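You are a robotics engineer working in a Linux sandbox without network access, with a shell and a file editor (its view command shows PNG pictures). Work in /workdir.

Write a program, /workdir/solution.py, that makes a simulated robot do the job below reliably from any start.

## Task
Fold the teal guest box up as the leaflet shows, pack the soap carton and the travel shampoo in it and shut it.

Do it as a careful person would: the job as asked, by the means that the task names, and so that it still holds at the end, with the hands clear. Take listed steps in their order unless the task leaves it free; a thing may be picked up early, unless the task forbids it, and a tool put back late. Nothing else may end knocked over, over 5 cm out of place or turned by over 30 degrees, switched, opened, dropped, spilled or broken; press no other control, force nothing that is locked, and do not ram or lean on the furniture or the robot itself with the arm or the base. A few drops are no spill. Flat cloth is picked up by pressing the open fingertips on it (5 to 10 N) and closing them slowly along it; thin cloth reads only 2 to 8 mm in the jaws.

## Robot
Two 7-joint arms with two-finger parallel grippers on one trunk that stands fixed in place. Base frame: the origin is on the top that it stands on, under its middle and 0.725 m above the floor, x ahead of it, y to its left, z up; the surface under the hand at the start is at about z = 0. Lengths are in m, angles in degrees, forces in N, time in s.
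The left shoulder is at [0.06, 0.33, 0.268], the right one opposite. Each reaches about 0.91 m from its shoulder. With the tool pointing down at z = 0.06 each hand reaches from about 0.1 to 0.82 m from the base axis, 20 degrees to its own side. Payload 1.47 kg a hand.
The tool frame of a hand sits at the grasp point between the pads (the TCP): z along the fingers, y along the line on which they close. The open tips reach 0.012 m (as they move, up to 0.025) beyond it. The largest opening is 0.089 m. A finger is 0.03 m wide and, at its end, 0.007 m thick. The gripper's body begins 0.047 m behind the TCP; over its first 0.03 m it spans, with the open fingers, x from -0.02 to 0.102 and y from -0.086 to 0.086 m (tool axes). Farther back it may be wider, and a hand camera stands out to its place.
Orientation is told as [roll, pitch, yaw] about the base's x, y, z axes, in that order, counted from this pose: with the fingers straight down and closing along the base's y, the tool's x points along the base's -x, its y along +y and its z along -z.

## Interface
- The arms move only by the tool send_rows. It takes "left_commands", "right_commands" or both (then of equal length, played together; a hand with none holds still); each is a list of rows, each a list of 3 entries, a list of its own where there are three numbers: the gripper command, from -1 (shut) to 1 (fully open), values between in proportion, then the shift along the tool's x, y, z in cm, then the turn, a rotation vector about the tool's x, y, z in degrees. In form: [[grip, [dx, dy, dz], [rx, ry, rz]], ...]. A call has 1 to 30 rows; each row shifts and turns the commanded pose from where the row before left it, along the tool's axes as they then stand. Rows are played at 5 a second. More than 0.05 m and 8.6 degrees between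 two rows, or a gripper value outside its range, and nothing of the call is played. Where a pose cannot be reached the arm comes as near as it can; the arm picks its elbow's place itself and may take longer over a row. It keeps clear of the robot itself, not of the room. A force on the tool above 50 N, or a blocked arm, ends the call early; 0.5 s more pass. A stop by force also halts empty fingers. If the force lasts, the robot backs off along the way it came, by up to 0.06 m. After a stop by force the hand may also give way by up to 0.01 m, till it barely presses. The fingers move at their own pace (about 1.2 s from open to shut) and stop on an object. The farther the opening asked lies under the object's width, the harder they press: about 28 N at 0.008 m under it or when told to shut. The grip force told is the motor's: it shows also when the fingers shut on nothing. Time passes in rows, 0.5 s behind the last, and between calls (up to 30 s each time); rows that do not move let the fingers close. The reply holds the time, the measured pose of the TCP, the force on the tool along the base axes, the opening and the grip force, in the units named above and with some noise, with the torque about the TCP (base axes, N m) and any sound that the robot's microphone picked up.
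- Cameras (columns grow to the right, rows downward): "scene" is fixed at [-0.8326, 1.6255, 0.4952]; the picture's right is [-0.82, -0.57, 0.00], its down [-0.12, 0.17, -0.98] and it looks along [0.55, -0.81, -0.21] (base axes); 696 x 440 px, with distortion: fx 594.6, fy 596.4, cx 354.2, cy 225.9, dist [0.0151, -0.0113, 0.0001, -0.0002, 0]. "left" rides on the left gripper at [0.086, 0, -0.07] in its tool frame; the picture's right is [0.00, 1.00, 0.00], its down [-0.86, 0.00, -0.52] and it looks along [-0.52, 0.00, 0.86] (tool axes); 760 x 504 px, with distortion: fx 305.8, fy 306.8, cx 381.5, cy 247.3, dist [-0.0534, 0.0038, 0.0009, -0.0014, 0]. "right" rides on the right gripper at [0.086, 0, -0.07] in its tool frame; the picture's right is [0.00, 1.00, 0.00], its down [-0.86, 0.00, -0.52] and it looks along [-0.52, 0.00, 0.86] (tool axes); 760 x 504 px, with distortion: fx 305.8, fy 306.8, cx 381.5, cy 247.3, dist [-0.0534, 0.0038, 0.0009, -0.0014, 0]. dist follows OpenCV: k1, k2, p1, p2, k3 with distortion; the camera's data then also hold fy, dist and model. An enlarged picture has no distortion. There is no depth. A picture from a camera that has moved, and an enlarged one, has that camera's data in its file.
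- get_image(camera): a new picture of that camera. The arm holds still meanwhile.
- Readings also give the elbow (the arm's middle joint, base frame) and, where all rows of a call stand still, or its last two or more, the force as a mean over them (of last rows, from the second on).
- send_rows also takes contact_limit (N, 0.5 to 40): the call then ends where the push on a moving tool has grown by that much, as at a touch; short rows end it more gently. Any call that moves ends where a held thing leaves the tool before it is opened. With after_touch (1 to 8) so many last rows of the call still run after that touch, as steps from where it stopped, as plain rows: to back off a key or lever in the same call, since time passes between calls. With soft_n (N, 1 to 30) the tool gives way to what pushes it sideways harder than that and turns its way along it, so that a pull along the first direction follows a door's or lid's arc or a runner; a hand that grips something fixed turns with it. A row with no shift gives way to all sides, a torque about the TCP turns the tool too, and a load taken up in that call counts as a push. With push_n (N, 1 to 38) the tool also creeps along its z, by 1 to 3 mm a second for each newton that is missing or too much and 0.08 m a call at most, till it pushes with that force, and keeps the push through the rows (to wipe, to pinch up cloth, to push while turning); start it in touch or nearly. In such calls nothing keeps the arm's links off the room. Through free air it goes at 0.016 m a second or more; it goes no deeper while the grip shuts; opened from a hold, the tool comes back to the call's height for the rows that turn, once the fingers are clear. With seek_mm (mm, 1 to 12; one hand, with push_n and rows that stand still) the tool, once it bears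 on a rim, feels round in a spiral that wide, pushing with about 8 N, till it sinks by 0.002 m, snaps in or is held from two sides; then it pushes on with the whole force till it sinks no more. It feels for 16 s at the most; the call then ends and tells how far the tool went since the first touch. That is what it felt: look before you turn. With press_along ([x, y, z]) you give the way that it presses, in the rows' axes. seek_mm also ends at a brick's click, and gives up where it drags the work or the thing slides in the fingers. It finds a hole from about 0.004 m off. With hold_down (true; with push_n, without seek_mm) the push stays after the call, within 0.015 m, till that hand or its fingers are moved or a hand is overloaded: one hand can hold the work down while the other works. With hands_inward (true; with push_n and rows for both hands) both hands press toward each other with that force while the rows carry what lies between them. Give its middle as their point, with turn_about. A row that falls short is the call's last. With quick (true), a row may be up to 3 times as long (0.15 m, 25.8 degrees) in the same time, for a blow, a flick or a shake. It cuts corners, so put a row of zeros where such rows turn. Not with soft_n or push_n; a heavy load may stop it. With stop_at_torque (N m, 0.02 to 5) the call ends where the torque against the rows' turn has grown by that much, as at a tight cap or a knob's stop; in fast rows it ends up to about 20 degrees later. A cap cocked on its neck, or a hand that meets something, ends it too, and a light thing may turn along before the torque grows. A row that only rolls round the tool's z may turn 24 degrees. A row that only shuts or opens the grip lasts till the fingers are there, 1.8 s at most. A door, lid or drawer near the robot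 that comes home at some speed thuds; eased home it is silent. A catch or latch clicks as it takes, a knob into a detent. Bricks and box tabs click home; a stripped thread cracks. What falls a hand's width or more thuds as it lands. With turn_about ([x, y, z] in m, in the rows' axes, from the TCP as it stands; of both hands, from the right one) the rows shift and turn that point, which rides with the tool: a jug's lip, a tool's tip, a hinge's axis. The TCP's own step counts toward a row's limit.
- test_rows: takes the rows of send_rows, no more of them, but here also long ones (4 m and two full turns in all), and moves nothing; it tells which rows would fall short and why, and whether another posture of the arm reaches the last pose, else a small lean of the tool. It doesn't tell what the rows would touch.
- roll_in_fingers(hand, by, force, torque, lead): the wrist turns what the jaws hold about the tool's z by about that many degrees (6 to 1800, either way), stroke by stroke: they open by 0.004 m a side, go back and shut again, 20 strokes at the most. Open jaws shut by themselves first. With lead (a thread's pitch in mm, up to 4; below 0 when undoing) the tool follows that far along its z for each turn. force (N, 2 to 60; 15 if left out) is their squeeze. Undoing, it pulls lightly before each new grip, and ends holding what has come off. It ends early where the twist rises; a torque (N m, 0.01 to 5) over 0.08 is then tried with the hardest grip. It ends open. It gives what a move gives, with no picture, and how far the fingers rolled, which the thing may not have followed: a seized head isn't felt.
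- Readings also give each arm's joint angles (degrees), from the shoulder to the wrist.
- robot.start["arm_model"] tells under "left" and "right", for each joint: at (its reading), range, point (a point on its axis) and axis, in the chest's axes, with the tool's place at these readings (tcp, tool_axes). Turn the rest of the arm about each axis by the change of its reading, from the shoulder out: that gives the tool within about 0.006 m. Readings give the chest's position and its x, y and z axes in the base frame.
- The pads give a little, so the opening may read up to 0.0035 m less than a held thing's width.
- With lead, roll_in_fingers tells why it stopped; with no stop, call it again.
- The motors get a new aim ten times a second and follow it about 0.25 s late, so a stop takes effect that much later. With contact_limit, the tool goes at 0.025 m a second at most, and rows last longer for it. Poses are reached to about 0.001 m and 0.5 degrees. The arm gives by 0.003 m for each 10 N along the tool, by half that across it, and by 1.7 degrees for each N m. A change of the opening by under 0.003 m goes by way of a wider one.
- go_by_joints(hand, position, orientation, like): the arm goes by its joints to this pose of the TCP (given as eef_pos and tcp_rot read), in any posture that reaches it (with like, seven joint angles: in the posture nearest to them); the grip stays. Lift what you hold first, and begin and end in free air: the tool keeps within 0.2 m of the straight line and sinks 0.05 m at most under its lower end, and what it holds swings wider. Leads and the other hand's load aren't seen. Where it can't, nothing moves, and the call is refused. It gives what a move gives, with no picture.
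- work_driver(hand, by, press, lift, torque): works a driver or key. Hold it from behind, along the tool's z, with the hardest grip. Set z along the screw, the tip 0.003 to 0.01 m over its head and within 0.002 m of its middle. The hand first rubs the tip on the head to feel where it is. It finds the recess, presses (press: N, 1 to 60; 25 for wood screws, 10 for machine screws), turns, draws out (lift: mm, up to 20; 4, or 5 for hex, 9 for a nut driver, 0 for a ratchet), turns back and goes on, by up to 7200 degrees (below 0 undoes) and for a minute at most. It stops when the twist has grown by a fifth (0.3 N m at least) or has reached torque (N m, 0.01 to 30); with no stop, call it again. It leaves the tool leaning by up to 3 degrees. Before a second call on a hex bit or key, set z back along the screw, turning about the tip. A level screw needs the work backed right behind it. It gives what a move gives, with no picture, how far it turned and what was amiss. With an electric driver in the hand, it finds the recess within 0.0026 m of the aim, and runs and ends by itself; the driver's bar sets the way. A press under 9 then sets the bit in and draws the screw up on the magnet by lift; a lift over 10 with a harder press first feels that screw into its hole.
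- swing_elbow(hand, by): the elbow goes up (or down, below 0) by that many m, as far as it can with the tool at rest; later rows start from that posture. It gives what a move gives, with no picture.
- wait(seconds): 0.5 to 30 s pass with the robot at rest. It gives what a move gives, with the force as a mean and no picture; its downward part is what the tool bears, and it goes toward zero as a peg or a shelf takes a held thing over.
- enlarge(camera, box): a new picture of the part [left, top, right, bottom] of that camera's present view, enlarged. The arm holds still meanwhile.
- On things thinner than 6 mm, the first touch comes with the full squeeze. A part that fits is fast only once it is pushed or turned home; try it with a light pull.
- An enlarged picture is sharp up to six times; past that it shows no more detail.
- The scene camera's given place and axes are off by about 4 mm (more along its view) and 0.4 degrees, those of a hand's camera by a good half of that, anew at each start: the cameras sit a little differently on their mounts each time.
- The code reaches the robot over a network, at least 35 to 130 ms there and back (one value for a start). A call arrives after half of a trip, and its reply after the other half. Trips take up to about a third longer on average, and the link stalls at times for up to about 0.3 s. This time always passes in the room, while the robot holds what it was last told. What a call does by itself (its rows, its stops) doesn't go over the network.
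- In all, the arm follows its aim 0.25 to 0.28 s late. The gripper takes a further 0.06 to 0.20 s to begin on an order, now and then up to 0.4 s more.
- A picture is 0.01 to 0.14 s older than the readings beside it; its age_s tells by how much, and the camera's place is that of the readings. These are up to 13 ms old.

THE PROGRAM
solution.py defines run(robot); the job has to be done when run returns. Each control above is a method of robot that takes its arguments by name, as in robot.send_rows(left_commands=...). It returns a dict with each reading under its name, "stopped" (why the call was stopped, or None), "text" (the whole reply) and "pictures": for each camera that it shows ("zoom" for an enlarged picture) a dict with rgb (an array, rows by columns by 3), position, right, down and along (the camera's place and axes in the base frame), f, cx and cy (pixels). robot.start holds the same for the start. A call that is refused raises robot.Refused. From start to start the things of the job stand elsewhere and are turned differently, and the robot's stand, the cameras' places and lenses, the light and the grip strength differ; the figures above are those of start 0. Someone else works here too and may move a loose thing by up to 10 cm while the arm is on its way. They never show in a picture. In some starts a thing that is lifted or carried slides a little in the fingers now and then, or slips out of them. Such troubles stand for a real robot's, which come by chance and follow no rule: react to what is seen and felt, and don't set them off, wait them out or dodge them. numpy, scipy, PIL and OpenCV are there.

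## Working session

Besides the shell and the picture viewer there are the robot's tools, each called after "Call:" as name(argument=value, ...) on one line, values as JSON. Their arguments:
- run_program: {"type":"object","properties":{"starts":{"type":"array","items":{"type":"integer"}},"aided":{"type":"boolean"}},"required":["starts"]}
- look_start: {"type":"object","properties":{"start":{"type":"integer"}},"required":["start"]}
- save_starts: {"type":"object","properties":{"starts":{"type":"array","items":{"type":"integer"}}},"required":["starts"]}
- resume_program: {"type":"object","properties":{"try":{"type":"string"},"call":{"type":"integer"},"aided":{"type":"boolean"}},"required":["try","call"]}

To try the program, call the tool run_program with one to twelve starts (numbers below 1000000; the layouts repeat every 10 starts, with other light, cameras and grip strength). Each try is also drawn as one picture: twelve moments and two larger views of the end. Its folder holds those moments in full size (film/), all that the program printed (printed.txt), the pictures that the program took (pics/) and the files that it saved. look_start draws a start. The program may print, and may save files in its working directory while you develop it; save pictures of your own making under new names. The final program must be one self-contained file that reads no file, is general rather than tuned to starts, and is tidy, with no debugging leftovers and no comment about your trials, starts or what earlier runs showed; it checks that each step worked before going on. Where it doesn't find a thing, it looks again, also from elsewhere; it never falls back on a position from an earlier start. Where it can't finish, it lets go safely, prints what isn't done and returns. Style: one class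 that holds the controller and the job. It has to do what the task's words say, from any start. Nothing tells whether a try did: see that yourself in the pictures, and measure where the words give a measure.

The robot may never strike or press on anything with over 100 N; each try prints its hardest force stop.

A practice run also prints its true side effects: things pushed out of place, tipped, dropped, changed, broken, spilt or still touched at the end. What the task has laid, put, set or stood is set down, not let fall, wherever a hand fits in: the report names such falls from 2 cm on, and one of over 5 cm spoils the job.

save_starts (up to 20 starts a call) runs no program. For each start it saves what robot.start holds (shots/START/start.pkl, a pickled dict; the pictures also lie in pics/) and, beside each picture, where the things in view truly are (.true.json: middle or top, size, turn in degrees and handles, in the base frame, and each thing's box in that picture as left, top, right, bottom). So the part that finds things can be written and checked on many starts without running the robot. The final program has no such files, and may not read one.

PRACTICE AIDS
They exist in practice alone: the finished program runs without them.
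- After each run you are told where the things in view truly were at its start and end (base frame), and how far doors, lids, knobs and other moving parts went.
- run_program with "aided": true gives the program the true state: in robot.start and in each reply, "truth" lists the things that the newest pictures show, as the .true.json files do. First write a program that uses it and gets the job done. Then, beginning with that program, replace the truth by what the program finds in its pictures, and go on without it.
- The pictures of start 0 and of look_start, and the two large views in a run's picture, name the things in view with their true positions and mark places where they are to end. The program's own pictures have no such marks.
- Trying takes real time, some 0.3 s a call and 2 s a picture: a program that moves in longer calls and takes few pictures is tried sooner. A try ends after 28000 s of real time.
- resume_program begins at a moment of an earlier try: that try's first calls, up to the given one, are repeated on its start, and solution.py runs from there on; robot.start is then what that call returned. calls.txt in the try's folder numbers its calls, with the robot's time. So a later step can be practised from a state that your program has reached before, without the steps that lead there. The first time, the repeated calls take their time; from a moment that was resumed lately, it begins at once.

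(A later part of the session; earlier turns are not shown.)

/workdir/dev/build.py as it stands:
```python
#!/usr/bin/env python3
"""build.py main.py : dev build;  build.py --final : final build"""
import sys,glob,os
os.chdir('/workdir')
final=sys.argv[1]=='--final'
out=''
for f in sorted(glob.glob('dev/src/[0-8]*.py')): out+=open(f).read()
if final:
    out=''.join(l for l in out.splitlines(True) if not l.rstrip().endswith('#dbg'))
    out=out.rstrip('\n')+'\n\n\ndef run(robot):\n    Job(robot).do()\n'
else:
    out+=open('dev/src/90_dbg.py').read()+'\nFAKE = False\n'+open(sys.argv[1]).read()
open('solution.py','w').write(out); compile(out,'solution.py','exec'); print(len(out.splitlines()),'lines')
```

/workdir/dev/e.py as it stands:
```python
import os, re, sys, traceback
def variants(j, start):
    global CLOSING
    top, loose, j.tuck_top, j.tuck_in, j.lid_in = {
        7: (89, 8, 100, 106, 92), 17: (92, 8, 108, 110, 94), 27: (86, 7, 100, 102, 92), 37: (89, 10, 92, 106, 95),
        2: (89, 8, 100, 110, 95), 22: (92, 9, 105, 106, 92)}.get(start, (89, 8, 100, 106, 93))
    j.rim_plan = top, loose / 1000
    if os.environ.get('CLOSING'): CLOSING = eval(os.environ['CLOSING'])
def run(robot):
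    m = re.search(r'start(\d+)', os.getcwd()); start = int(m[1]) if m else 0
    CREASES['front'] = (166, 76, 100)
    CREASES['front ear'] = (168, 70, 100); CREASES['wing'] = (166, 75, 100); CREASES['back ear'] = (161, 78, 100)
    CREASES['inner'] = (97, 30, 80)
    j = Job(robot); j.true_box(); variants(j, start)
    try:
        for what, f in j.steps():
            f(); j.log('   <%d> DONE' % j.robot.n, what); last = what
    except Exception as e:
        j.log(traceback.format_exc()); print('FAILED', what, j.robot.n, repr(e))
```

```bash
cd /workdir/dev; wc -l src/*.py e.py build.py fake.py; cat src/00_head.py
```

```text
   198 src/00_head.py
   354 src/10_arms.py
    51 src/20_card.py
   246 src/25_see.py
    36 src/30_look.py
   316 src/40_flat.py
    94 src/50_walls.py
   111 src/60_items.py
   123 src/70_lid.py
    32 src/80_job.py
    70 src/90_dbg.py
    19 e.py
    13 build.py
    96 fake.py
  1759 total
"""Folds the teal guest box from its flat blank, packs soap and shampoo, and shuts it.

World lengths are in metres. Places on the box are in millimetres in the box's own frame:
u to its right, v towards the lid, z up, from the middle of its floor.
"""
import re
from collections import namedtuple

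import cv2
import numpy as np
from scipy.optimize import minimize
from scipy.spatial.transform import Rotation

HANDS = ("left", "right")
SIDE = {"left": 1, "right": -1}
OTHER = {"left": "right", "right": "left"}
X, Y, Z = np.eye(3)
OPEN = 0.089
FINGER = 0.03               # a finger's width
ROW_TIME = 0.2
FRONT_LIMIT = 0.37          # the blank stays behind this x: the leaflet or the table's edge is there
DRAG_FOLLOWS = 0.68         # the share of a dragging stroke that the blank follows
PRELOAD = 0.0025
FLAT_WORK, FRONT_WORK, BOX_WORK = 0.19, 0.26, 0.29      # x of the box's middle at three stages of the job
# Card springs back: how far each kind of flap is creased, and the angles between which it has to rest then.
CREASES = {"front": (166, 75, 100), "front ear": (168, 68, 100), "back ear": (161, 74, 100),
           "inner": (97, 30, 80), "wing": (179, 78, 115)}
HELD = 10                   # the lid leans this far from upright while its wings are creased
CLOSING = (0.27, 0.11, 86)  # to be shut, the box stands at this x and y and is turned this far, its front to one hand
AJAR = 58                   # the lid leans this far from upright while its tuck flap is bent in
ITEMS = {"soap": (0.082, 0.052, 0.024), "shampoo": (0.103, 0.042, 0.022)}
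ELBOW_ROOM = 0.425          # the elbows stay this near the middle: a wall may stand beside an arm
MOST_SWING = 44             # the arm does not keep its elbow swung farther than this
HAND_OUTLINE = np.array([(x, side * y, z) for side in (1, 0, -1) for x, y, z in (
    (0.015, 0.055, 0.012), (-0.015, 0.055, 0.012), (0.02, 0.086, -0.05), (-0.02, 0.086, -0.05), (0.11, 0.025, -0.08),
    (-0.058, 0.022, -0.1), (0.03, 0.03, -0.2), (-0.03, 0.03, -0.2))])
MOUNT_DOUBT = (0.0025, 0.0025, 0.004, 0.005, 0.005, 0.005)   # how far (m, radians) a hand's camera may sit askew
NUIS = float(__import__('os').environ.get('NUIS', 0.2))  #dbg
POLE = (np.array([0.0, 0.0, 0.1]), np.array([-0.1, 0.0, 0.7]))

# A hand's state: the point midway between the fingertips, the tool's axes, and the opening.
Pose = namedtuple("Pose", "tip axes gap")
# A hand camera's view: its place, axes and lens, and maps of what is hidden, of teal's edges and of each colour.
View = namedtuple("View", "hand place axes lens hidden slopes colours")


# A panel of the flat blank: what it hangs on, a point of that crease, the way out from it, its outline.
Panel = namedtuple("Panel", "parent crease out outline")
Edges = namedtuple("Edges", "outline panel point out cut")
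CARD = 1.9
HALF_U, HALF_V, WALL, EAR = 90.6, 58.3, 58.3, 54.5


def draw_blank():
    def both_sides(half):
        return half + [(-u, v) for u, v in half[::-1]]

    notch = [(11 * np.cos(a), -116.6 + 11 * np.sin(a)) for a in (1.3, 0.8, 0.4, 0.0)]
    corner = [(56.2 + 22 * np.cos(a), 262 + 22 * np.sin(a)) for a in np.linspace(0, np.pi / 2, 5)]
    blank = {
        "floor": Panel(None, (0, 0), (0, 1), both_sides([(90.75, -58.5), (90.75, 58.5)])),
        "front": Panel("floor", (0, -58.5), (0, -1), both_sides(notch + [(88.5, -116.6), (88.5, -58.5)])),
        "back": Panel("floor", (0, 58.5), (0, 1), both_sides([(88.5, 58.5), (88.5, 116.5)])),
        "lid": Panel("back", (0, 116.5), (0, 1), both_sides([(82.5, 116.5), (82.5, 231.3)])),
        "tuck": Panel("lid", (0, 231.3), (0, 1), both_sides([(78.2, 231.3)] + corner)),
    }
    ear = [(88.5, 60.5), (138, 61), (142.8, 65), (142.8, 98.9), (118, 112.8), (88.5, 114.9)]
    wing = [(82.5, 119.8), (92, 121.1), (101, 126), (110, 134), (122.8, 150.5), (132.3, 167.8), (132.3, 209), (82.5, 227)]
    for side in (1, -1):
        for name, parent, crease, outline in (
                ("front ear", "front", (88.5, -88), [(u, -v) for u, v in ear]),
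                ("back ear", "back", (88.5, 88), ear),
                ("outer", "floor", (90.75, 0), [(90.75, -59.2), (148.9, -59.2), (148.9, 59.2), (90.75, 59.2)]),
                ("rim", ("outer", side), (148.9, 0), [(148.9, -57), (153.6, -56), (153.6, 56), (148.9, 57)]),
                ("inner", ("rim", side), (153.6, 0), [(153.6, -56), (210.4, -53), (210.4, 53), (153.6, 56)]),
                ("wing", "lid", (82.5, 185), wing)):
            blank[name, side] = Panel(parent, (side * crease[0], crease[1]), (side, 0),
                                      [(side * u, v) for u, v in outline][::side])
    return {name: Panel(p.parent, np.r_[p.crease, CARD / 2], np.r_[p.out, 0.0],
                        np.c_[p.outline, np.full(len(p.outline), CARD / 2)]) for name, p in blank.items()}


def map_blank():
    """A picture of the flat blank, two pixels to the mm, that holds each panel's number."""
    numbers = np.full((1200, 1200), -1, np.int16)
    for number, outline in OUTLINES:
        corners = np.round(16 * (2 * outline[:, :2] + 599.5)).astype(np.int32)
        cv2.fillPoly(numbers, [corners], -1 if np.ptp(outline[:, 1]) < 30 else number, shift=4)
    return numbers


def panel_at(points):
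    column, row = np.clip(np.nan_to_num(2 * points[:, :2]) + 600, 0, 1199).astype(int).T
    return BLANK_MAP[row, column]


def trace_blank():
    """Points along all outlines: the outline's and the panel's number, the way out, and whether it is a cut edge."""
    rows = []
    for index, (number, outline) in enumerate(OUTLINES):
        for start, end in zip(outline, np.roll(outline, -1, axis=0)):
            count = int(np.ceil(np.linalg.norm(end - start) / 7))
            rows += [np.r_[index, number, start + (end - start) * share, np.cross(end - start, Z)]
                     for share in (np.arange(count) + 0.5) / max(count, 1)]
    rows = np.array(rows)
    outlines, panels, points, outs = rows[:, 0].astype(int), rows[:, 1].astype(int), rows[:, 2:5], rows[:, 5:]
    outs /= np.linalg.norm(outs, axis=1)[:, None]
    outs[panel_at(points + 1.5 * outs) == panels] *= -1
    beyond = panel_at(points + 1.5 * outs)
    parents = np.array([NAMES.index(panel.parent or name) for name, panel in BLANK.items()])
    return Edges(outlines, panels, points, outs, (beyond < 0) | ((parents[beyond] != panels) & (parents[panels] != beyond)))


def hangs_on(name, other):
    return name is not None and (name == other or hangs_on(BLANK[name].parent, other))


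BLANK = draw_blank()
NAMES = list(BLANK)
HANGS_ON = np.array([[hangs_on(name, other) for other in NAMES] for name in NAMES])
SLOT = np.array([(85.2, 21.5, CARD / 2), (89.4, 21.5, CARD / 2), (89.4, 44.2, CARD / 2), (85.2, 44.2, CARD / 2)])
OUTLINES = (list(enumerate(panel.outline for panel in BLANK.values()))
            + [(0, SLOT * [u, v, 1]) for u in (1, -1) for v in (1, -1)])
BLANK_MAP = map_blank()
EDGES = trace_blank()


class Failed(Exception):
    """A step did not work and may be tried again."""


class GiveUp(Exception):
    """A step did not work, even when tried again."""


def turn(axis, degrees):
    axis = np.asarray(axis, float)
    return Rotation.from_rotvec(axis / np.linalg.norm(axis) * np.radians(degrees)).as_matrix()


def unit(vector):
    return np.asarray(vector, float) / np.linalg.norm(vector)


def heading(vector):
    return np.degrees(np.arctan2(vector[1], vector[0]))


def wrap(degrees):
    return (degrees + 180.0) % 360.0 - 180.0


def cosd(degrees):
    return np.cos(np.radians(degrees))


def sind(degrees):
    return np.sin(np.radians(degrees))


def tool(camera, fingers=-Z):
    """Tool axes with the fingers pointing along `fingers` and the camera on the side `camera`."""
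    z = unit(fingers)
    x = unit(camera - z * np.dot(camera, z))
    return np.column_stack([x, np.cross(z, x), z])


def finger_length(gap):
    """How far the fingertips reach beyond the TCP; they swing forward as they shut."""
    return np.sqrt(0.0546 ** 2 - (gap / 2 - 0.0089) ** 2) - 0.0293


def tcp_of(pose):
    return pose.tip - pose.axes[:, 2] * finger_length(pose.gap)


def lifted(pose, height):
    return pose._replace(tip=pose.tip + Z * height)


def drawn_back(pose, distance):
    return pose._replace(tip=pose.tip - pose.axes[:, 2] * distance)


def stand_off(normal):
    """How far (mm) the axis of shut fingers is from a card that they touch; `normal` is in the tool's x, y."""
    x, y = np.abs(normal)
    return CARD / 2 + max(15 * x + 4 * y, 6 * x + 12.5 * y)


def kind(name):
    return name if isinstance(name, str) else name[0]


def springs_back_to(degrees):
    return 0.6 * (degrees - 12)
```

```bash
cd /workdir/dev; cat src/10_arms.py src/20_card.py
```

```text
class Job:
    def __init__(self, robot):
        self.robot = robot
        self.reply = robot.start
        self.arm_model = robot.start["arm_model"]
        self.chest = np.array(robot.start["chest position"])
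        self.aim = {hand: self.measured(hand) for hand in HANDS}
        self.room = {hand: max(ELBOW_ROOM, SIDE[hand] * self.aim[hand].tip[1]) for hand in HANDS}
        self.work_y = 0.025 * np.sign(self.room["left"] - self.room["right"])
        self.roomy_side = 1 if self.work_y >= 0 else -1
        for hand in HANDS:
            self.room[hand] += max(0.0, self.crowding(hand, self.joints(hand))[0])
        self.centre, self.axes = None, None
        self.folds = dict.fromkeys(BLANK, 0.0)
        self.mounts = {hand: np.zeros(6) for hand in HANDS}
        self.items, self.no_good = {}, []
        self.holder, self.clicks, self.locked = None, 0, []
        self.dbg_init()  #dbg

    # ------------------------------------------------------------------ readings

    def measured(self, hand, gap=None):
        gap = self.width(hand) if gap is None else gap
        axes = Rotation.from_euler("xyz", self.reply[hand + "_tcp_rot"], degrees=True).as_matrix() @ tool(-X)
        return Pose(np.array(self.reply[hand + "_eef_pos"]) + axes[:, 2] * finger_length(gap), axes, gap)

    def width(self, hand):
        return float(np.clip(self.reply[hand + "_gripper_width"], 0.0, OPEN))

    def force(self, hand):
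        return np.array(self.reply[hand + "_ft_force"])

    def joints(self, hand):
        return np.array(self.reply[hand + "_joint angles"], float)

    def resync(self, hand):
        """After a touch the commanded pose is known only roughly, till the next move by joints."""
        self.aim[hand] = self.measured(hand, self.aim[hand].gap)

    # ------------------------------------------------------------------ the arms' postures

    def shoulder(self, hand):
        return self.chest + self.arm_model[hand]["point"][0]

    def chain(self, hand, joints):
        """TCP, tool axes, and a point and the direction of each joint's axis."""
        model = self.arm_model[hand]
        own_axes = np.array(model["axis"]) / np.linalg.norm(model["axis"], axis=1)[:, None]
        steps = Rotation.from_rotvec(own_axes * np.radians(joints - np.array(model["at"]))[:, None]).as_matrix()
        frame, origin, points, axes = np.eye(3), self.chest, [], []
        for point, axis, step in zip(np.array(model["point"]), own_axes, steps):
            points.append(origin + frame @ point)
            axes.append(frame @ axis)
            origin, frame = origin + frame @ (point - step @ point), frame @ step
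        return origin + frame @ model["tcp"], frame @ np.array(model["tool_axes"]).T, np.array(points), np.array(axes)

    def crowding(self, hand, joints):
        """By how much (m) the arm reaches towards a wall, the camera pole or a joint's end."""
        tcp, _, points, axes = self.chain(hand, joints)
        room = max(self.room[hand], SIDE[hand] * tcp[1])
        across = abs(axes[3][1])
        elbow = SIDE[hand] * points[3][1] + 0.1 * across + 0.05 * np.sqrt(1.0 - min(across, 1.0) ** 2)
        upper_arm = SIDE[hand] * (0.25 * points[1][1] + 0.75 * points[2][1]) + 0.05
        limbs = np.array([points[2], points[3], (points[3] + points[4]) / 2, points[4]]) - POLE[0]
        along = unit(POLE[1] - POLE[0])
        from_pole = np.linalg.norm(limbs - np.outer(limbs @ along, along), axis=1)
        low, high = np.array(self.arm_model[hand]["range"]).T
        ends = (np.maximum(low - joints, joints - high) + 4.0) * 0.002
        behind = -0.1 - 0.8 * max(points[3][2] - 0.35, 0.0) - points[3][0]
        line = unit(points[5] - points[1])
        sideways = unit(np.cross(Z, line)) @ unit(np.cross(np.cross(line, points[3] - points[1]), line))
        swung = 0.3 * (abs(sideways) - sind(MOST_SWING))
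        folded = 0.205 - np.linalg.norm((points[6] - points[0])[:2])
        twisted = 0.0003 * (abs(joints[2]) - 90)
        return np.r_[elbow - room, upper_arm - room, behind, swung, [0.11, 0.14, 0.09, 0.09] - from_pole, folded, twisted, ends]

    def solve(self, hand, joints, pose, steps, aside=None):
        """The posture at `pose` that takes the least motion, or has the elbow `aside` m out of the arm's plane."""
        for _ in range(steps):
            tcp, frame, points, axes = self.chain(hand, joints)
            error = np.r_[tcp_of(pose) - tcp, Rotation.from_matrix(pose.axes @ frame.T).as_rotvec()]
            jacobian = np.vstack([np.cross(axes, tcp - points).T, axes.T])
            if aside is not None:
                inward = SIDE[hand] * unit(np.cross(points[5] - points[1], Z))
                error = np.r_[error, aside - inward @ (points[3] - points[1])]
                jacobian = np.vstack([jacobian, np.cross(axes, points[3] - points) @ inward * (np.arange(7) < 3)])
            step = np.degrees(jacobian.T @ np.linalg.solve(jacobian @ jacobian.T + 1e-5 * np.eye(len(error)), error))
            joints = joints + step * min(1.0, 25 / np.abs(step).max(initial=1e-9))
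        return joints

    def worst_crowding(self, hand, joints, poses):
        """The most that the arm is crowded as rows lead it through the poses."""
        worst = -1.0
        for pose in poses:
            joints = self.solve(hand, joints, pose, 2)
            worst = max(worst, self.crowding(hand, joints).max())
        missed = np.linalg.norm(self.chain(hand, joints)[0] - tcp_of(poses[-1]))
        return worst if missed < 0.003 else worst + 1.0

    def wrist_angle(self, hand, pose):
        """The camera's bearing from the arm's own plane; the wrist cannot turn through 180 degrees."""
        upright = Rotation.align_vectors([-Z], [pose.axes[:, 2]])[0].as_matrix() @ pose.axes
        return wrap(heading(upright[:, 0]) - heading(pose.tip - self.shoulder(hand)))

    def best_posture(self, hand, poses):
        """The crowding, and an elbow-up posture at the first pose swung as far as all the poses need."""
        bearing = -SIDE[hand] * heading(poses[0].tip - self.shoulder(hand))
        seed = np.array([bearing, -10.0, 0.0, 140.0, 0.0, 50.0, SIDE[hand] * self.wrist_angle(hand, poses[0])])
        upright, found = self.solve(hand, seed, poses[0], 10, 0.0), []
        for offsets in ((0.0, 0.03, 0.06, 0.09, 0.12, 0.15, 0.18), (-0.04, -0.08, -0.12)):
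            joints = upright
            for aside in offsets:
                joints = self.solve(hand, joints, poses[0], 6, aside)
                if abs(joints[2]) > 90:
                    joints = joints * [1, -1, 1, 1, 1, 1, 1] + [180, 0, 180, 0, 0, 0, 0]
                joints[::2] = wrap(joints[::2])
                found.append((self.worst_crowding(hand, joints, poses), joints))
                if found[-1][0] < -0.005:
                    return found[-1]
        return min(found, key=lambda option: option[0])

    # ------------------------------------------------------------------ moving

    @staticmethod
    def row(last, pose):
        shift = 100 * last.axes.T @ (tcp_of(pose) - tcp_of(last))
        twist = Rotation.from_matrix(last.axes.T @ pose.axes).as_rotvec(degrees=True)
        return [float(np.clip(2 * pose.gap / OPEN - 1, -1, 1)), shift.tolist(), twist.tolist()]

    def play(self, paths, resumes=4, **options):
        """Plays {hand: [Pose, ...]}, a row for each pose. Returns why it stopped, or None.

        It goes on after a stop that is no obstacle: card leaving the fingers, or a jolt on the holding hand.
        """
        count = max(len(path) for path in paths.values())
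        paths = {hand: list(path) + [path[-1]] * (count - len(path)) for hand, path in paths.items()}
        if self.holder in paths:
            self.holder = None
        for first in range(0, count, 30):
            commands = {}
            for hand, path in paths.items():
                poses = [self.aim[hand]] + path[first:first + 30]
                commands[hand + "_commands"] = [self.row(*pair) for pair in zip(poses, poses[1:])]
                self.aim[hand] = poses[-1]
            self.reply = self.robot.send_rows(**commands, **options)
            self.dbg_row(paths, options)  #dbg
            self.clicks += sum(line.count("click") for line in self.reply["text"].splitlines() if "heard" in line)
            stopped = self.reply["stopped"]
            if not stopped:
                continue
            jolted, at_row = f"({self.holder} hand)" in stopped, re.search(r"row (\d+)", stopped)
            if resumes and at_row and (jolted or "left the tool" in stopped):
                row = first + int(at_row[1]) - 1
                self.aim.update({hand: self.measured(hand, path[row].gap) for hand, path in paths.items()})
                if jolted:
                    self.resync(self.holder)
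                    self.press_on(self.holder)
                return self.play({hand: self.line(self.aim[hand], [path[row]], 0.04) + path[row + 1:]
                                  for hand, path in paths.items()}, resumes - 1, **options)
            for hand in paths:
                self.resync(hand)
            return stopped
        return None

    @staticmethod
    def line(start, goals, speed=0.2, spin=40.0):
        """Rows along straight lines from `start` through the poses `goals`."""
        path = []
        for goal in goals:
            twist = Rotation.from_matrix(start.axes.T @ goal.axes).as_rotvec()
            angle = np.linalg.norm(twist)
            length = np.linalg.norm(goal.tip - start.tip)
            swing = length + 0.025 * angle + abs(finger_length(goal.gap) - finger_length(start.gap))
            time = max(length / speed, swing / 0.24, np.degrees(angle) / spin, abs(goal.gap - start.gap) / 0.07)
            count = max(1, int(np.ceil(time / ROW_TIME - 1e-6)))
            for share in np.arange(1, count + 1) / count:
                path.append(Pose(start.tip + (goal.tip - start.tip) * share,
                                 start.axes @ Rotation.from_rotvec(twist * share).as_matrix(),
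                                 start.gap + (goal.gap - start.gap) * share))
            start = goal
        return path

    def move(self, hand, *goals, speed=0.2, spin=40.0, **options):
        return self.play({hand: self.line(self.aim[hand], goals, speed, spin)}, **options)

    def shifted(self, hand, by):
        return self.aim[hand]._replace(tip=self.aim[hand].tip + by)

    def set_gap(self, hand, gap):
        """Opens or shuts the fingers with their tips staying at their height."""
        goal = self.aim[hand]._replace(gap=gap)
        return self.play({hand: self.line(self.aim[hand], [goal]) + [goal] * 2})

    def rise(self, hand, height):
        """Lifts the fingertips straight up to at least `height`."""
        if self.aim[hand].tip[2] < height - 0.002:
            self.move(hand, self.shifted(hand, Z * (height - self.aim[hand].tip[2])))
        self.true_up(hand)

    def true_up(self, hand):
        """In free air: takes out what touches and rows that fell short have left of an error."""
        aim, now = self.aim[hand], self.measured(hand, self.aim[hand].gap)
        twist = Rotation.from_matrix(aim.axes.T @ now.axes).magnitude()
        if np.linalg.norm(aim.tip - now.tip) + 0.05 * twist > 0.0018:
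            self.by_joints(hand, aim, self.joints(hand))

    def at_arms_length(self, hand, pose, least):
        outward = (pose.tip - self.shoulder(hand)) * [1, 1, 0]
        return pose._replace(tip=pose.tip + unit(outward) * max(0.0, least - np.linalg.norm(outward)))

    def level_path(self, hand, goal):
        """Rows to `goal` that pass round the arm's own base and turn the wrist the way it can go."""
        start, shoulder = self.aim[hand], self.shoulder(hand)
        wrist = [self.wrist_angle(hand, pose) for pose in (start, goal)]
        bearing = [heading(pose.tip - shoulder) for pose in (start, goal)]
        reach = [np.linalg.norm((pose.tip - shoulder)[:2]) for pose in (start, goal)]
        yaw = wrist[1] - wrist[0] + bearing[1] - bearing[0]
        lean = Rotation.from_matrix(start.axes.T @ turn(Z, -yaw) @ goal.axes).as_rotvec()
        stages = []
        for share in np.linspace(0, 1, 2 + int(max(abs(yaw), 3 * abs(bearing[1] - bearing[0])) / 40))[1:]:
            axes = turn(Z, yaw * share) @ start.axes @ Rotation.from_rotvec(lean * share).as_matrix()
            stage = Pose(start.tip + (goal.tip - start.tip) * share, axes, goal.gap)
            stages.append(self.at_arms_length(hand, stage, min(0.26, *reach)))
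        return self.line(start._replace(gap=goal.gap), stages)

    def by_joints(self, hand, pose, posture):
        """Goes to the pose in the posture nearest to `posture`. False if the arm finds no way."""
        orientation = Rotation.from_matrix(pose.axes @ tool(-X).T).as_euler("xyz", degrees=True)
        try:
            self.reply = self.robot.go_by_joints(hand=hand, position=tcp_of(pose).tolist(),
                                                 orientation=orientation.tolist(), like=posture.tolist())
        except self.robot.Refused:
            self.log('   <refused', hand, pose.tip, str(__import__('sys').exc_info()[1])[:200])  #dbg
            return False
        self.aim[hand], self.holder = pose, None if self.holder == hand else self.holder
        self.dbg_row({hand: [pose]}, {"joints": posture.round()})  #dbg
        return True

    def joint_route(self, hand, across, posture):
        """Stations on or above the rows `across`, with postures, between which the arm sags and swings out least."""
        routes, now = [], self.joints(hand)
        allowed = max(0.0, *(self.crowding(hand, joints).max() for joints in (now, posture)))
        for count, anew in ((1, False), (2, False), (2, True), (3, False), (3, True), (5, False), (5, True)):
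            stations = [self.at_arms_length(hand, lifted(across[max(len(across) * k // count - 1, 0)], 0.01), 0.265)
                        for k in range(1, count)]
            postures = [self.best_posture(hand, [station])[1] if anew else
                        self.solve(hand, now + (posture - now) * (k + 1) / count, station, 6)
                        for k, station in enumerate(stations)] + [posture]
            passed = [first + share * (second - first) for first, second in zip([now] + postures, postures)
                      for share in (0.25, 0.5, 0.75, 1.0)]
            lowest = min(self.chain(hand, joints)[0][2] for joints in passed)
            sag = min(tcp_of(self.aim[hand])[2], tcp_of(across[-1])[2]) - lowest
            trouble = max(sag - 0.008, max(self.crowding(hand, joints).max() for joints in passed) - allowed - 0.006)
            routes.append((max(trouble, 0.0) + 0.001 * count, sag, list(zip(stations + across[-1:], postures))))
            if trouble < 0.002:
                break
        self.log('   <route', hand, [round(float(route[0]), 3) for route in routes])  #dbg
        return min(routes, key=lambda route: route[0])[1:]

    def travel(self, hand, goal, height, then=()):
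        """Up to `height`, across, and down to `goal`, in a posture that also suits the poses `then`."""
        self.rise(hand, height)
        above = goal._replace(tip=np.r_[goal.tip[:2], max(height, goal.tip[2])])
        across = self.level_path(hand, above)
        down = self.line(above, [goal]) if above.tip[2] > goal.tip[2] else []
        last = then[-1] if then else goal
        ahead = down + self.line(goal, [*then, last._replace(tip=np.r_[last.tip[:2], max(height, 0.1, last.tip[2])])])
        if self.worst_crowding(hand, self.joints(hand), across + ahead) < 0.002:
            stopped = self.play({hand: across + down})
        else:
            if abs(self.aim[hand].gap - goal.gap) > 0.001:
                self.play({hand: self.line(self.aim[hand], [self.aim[hand]._replace(gap=goal.gap)])})
            posture = self.best_posture(hand, [above] + ahead)[1]
            sag, route = self.joint_route(hand, across, posture)
            if sag > 0.02 and height < 0.15:
                return self.travel(hand, goal, height + max(sag, 0.04), then)
            arrived = [self.by_joints(hand, *station) for station in route][-1]
            if not arrived:
                detour = Pose(np.array([0.29, SIDE[hand] * 0.3, max(0.2, height)]), tool(X), goal.gap)
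                self.by_joints(hand, detour, self.best_posture(hand, [detour])[1])
                if not self.by_joints(hand, above, posture):
                    raise Failed(f"the {hand} arm finds no way")
            stopped = self.reply["stopped"] or (self.play({hand: down}) if down else None)
        if stopped or np.linalg.norm(self.measured(hand, goal.gap).tip - goal.tip) > 0.006:
            self.resync(hand)
            raise Failed(f"the {hand} arm did not get where it was sent")

    def reachable(self, hand, pose):
        """Asks the robot whether some posture of the arm reaches the pose."""
        text = self.robot.test_rows(**{hand + "_commands": [self.row(self.aim[hand], pose)]})["text"]
        self.log('   <test', hand, pose.tip.round(3), text[:260])  #dbg
        return "fall short" not in text or "another posture" in text

    def park(self, hand, y=0.25):
        side = SIDE[hand]
        camera = side * Y if y < 0.3 else X
        self.travel(hand, Pose(np.array([0.29, side * y, 0.12]), tool(camera), self.aim[hand].gap), 0.1)

    def touch_down(self, hand, floor=-0.003, speed=0.015):
        """Lowers the hand gently till it touches, but no lower than `floor`. True at a touch."""
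        last = self.aim[hand]
        stopped = self.move(hand, self.shifted(hand, Z * (floor - last.tip[2])), speed=speed, contact_limit=3)
        self.aim[hand] = last._replace(tip=np.r_[last.tip[:2], self.aim[hand].tip[2]])
        return bool(stopped)

    def press_against(self, hand, direction, most, force=6.0):
        """Steps along the table till an edge pushes back with `force`. False if none does within `most`."""
        gone, table = 0.0, self.measured(hand).tip[2]
        while gone < most:
            bearing, risen = max(self.force(hand)[2], 0.0), self.measured(hand).tip[2] - table
            missing = force + np.dot(self.force(hand), direction) + 0.5 * bearing
            if missing < 0 and risen < 0.0006:
                return True
            step = np.clip(missing * 0.0004, 0.0006 * (missing > 0), 0.0025)
            sink = min(risen, 0.001) if risen >= 0.0006 else -0.0003 * max(bearing - 3.5, 0.0)
            self.play({hand: [self.shifted(hand, direction * step - Z * sink)] * 3})
            gone += max(step, 0.001)
        return missing < 2

    def hold_down(self, hand, point, axes):
        """Pins the card to the table with shut fingers; the push stays till the hand is moved."""
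        self.travel(hand, Pose(point + Z * 0.008, axes, 0.0), 0.09)
        self.touch_down(hand)
        self.press_on(hand)

    def press_on(self, hand):
        self.move(hand, self.shifted(hand, -Z * 0.0003 * max(12 - self.force(hand)[2], 0)), speed=0.008)
        for _ in range(3):
            if not self.play({hand: [self.aim[hand]] * 5}, push_n=18, hold_down=True):
                break
        self.resync(hand)
        self.holder = hand

    def ease(self, hand, points):
        """How far (m) points lie inside the part of the table where an upright hand works easily."""
        points = np.asarray(points)[..., :2]
        own, other = (np.linalg.norm(points - self.shoulder(h)[:2], axis=-1) for h in (hand, OTHER[hand]))
        nearest = 0.25 if self.room[hand] < 0.55 else 0.22
        return np.minimum.reduce([own - nearest, 0.6 - own, other - 0.22, np.linalg.norm(points, axis=-1) - 0.14,
                                  points[..., 0] - 0.11, 0.33 - points[..., 0]])

    def body_clearance(self, pose):
        """How far (m) a hand stays from the arms' bases and the camera pole."""
        outline = tcp_of(pose) + HAND_OUTLINE @ pose.axes.T
        bases = [np.linalg.norm((outline - self.shoulder(hand))[:, :2], axis=1).min() - 0.065 for hand in HANDS]
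        return min(*bases, np.linalg.norm(outline[:, :2] - [0.015, 0.0], axis=1).min() - 0.05)

    def make_room(self, hand, *points):
        """Parks the other hand if it is near the way of this one to the points."""
        side, other = SIDE[hand], self.aim[OTHER[hand]].tip
        farthest = max(-side * point[1] for point in points)
        if other[0] > 0.1 and -side * other[1] < min(farthest + 0.17, 0.34):
            self.park(OTHER[hand], 0.25 if farthest < 0.08 else 0.345)

    # ------------------------------------------------------------------ the box's shape

    def at(self, u, v, z=0.0):
        return self.centre + self.axes @ np.array([u, v, z]) / 1000

    def set_frame(self, centre, yaw):
        self.centre, self.axes = np.array([centre[0], centre[1], 0.0]), turn(Z, yaw)

    def placements(self, folds):
        """For each panel, the turn and the shift that take it from the flat blank to its folded place."""
        placed = {None: (np.eye(3), np.zeros(3))}
        for name, panel in BLANK.items():
            frame, origin = placed[panel.parent]
            step = turn(np.cross(panel.out, Z), folds[name])
            placed[name] = frame @ step, origin + frame @ (panel.crease - step @ panel.crease)
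        return placed

    def corners(self):
        """All corners of all panels, in metres from the box's middle along its own axes."""
        placed = self.placements(self.folds)
        return np.vstack([panel.outline @ placed[name][0].T + placed[name][1] for name, panel in BLANK.items()]) / 1000

    def swung(self, pose, name, degrees):
        """A pose carried along by a panel as it folds on by `degrees`."""
        frame, origin = self.placements(self.folds)[BLANK[name].parent]
        pivot = self.at(*(frame @ BLANK[name].crease + origin))
        step = turn(self.axes @ frame @ np.cross(BLANK[name].out, Z), degrees)
        return Pose(pivot + step @ (pose.tip - pivot), step @ pose.axes, pose.gap)

    def on_panel(self, name, point, axes=np.eye(3), folds=None):
        """A pose given on the flat blank, where its panel takes it; `folds` overrides some angles."""
        frame, origin = self.placements({**self.folds, **(folds or {})})[name]
        return Pose(self.at(*(frame @ point + origin)), self.axes @ frame @ axes, 0.0)

    def lies_flat(self, name):
        return name is None or (self.folds[name] < 5 and self.lies_flat(BLANK[name].parent))

    def on_flat_card(self, points):
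        """Whether each point lies well inside the big panels that are flat on the table."""
        u, v, _ = (1000 * (points - self.centre) @ self.axes).T
        nearest = -90 if self.lies_flat("front") else -35
        inside = (abs(u) < 65) & (v > nearest) & (v < 255)
        for side in (1, -1):
            if self.lies_flat(("inner", side)):
                inside |= (side * u > 0) & (side * u < 185) & (abs(v) < 35)
        return inside

    def flat_spots(self):
        spots = np.array([self.at(u, v, CARD) for u in range(-180, 181, 20) for v in range(-85, 251, 15)])
        return spots[self.on_flat_card(spots)]
```

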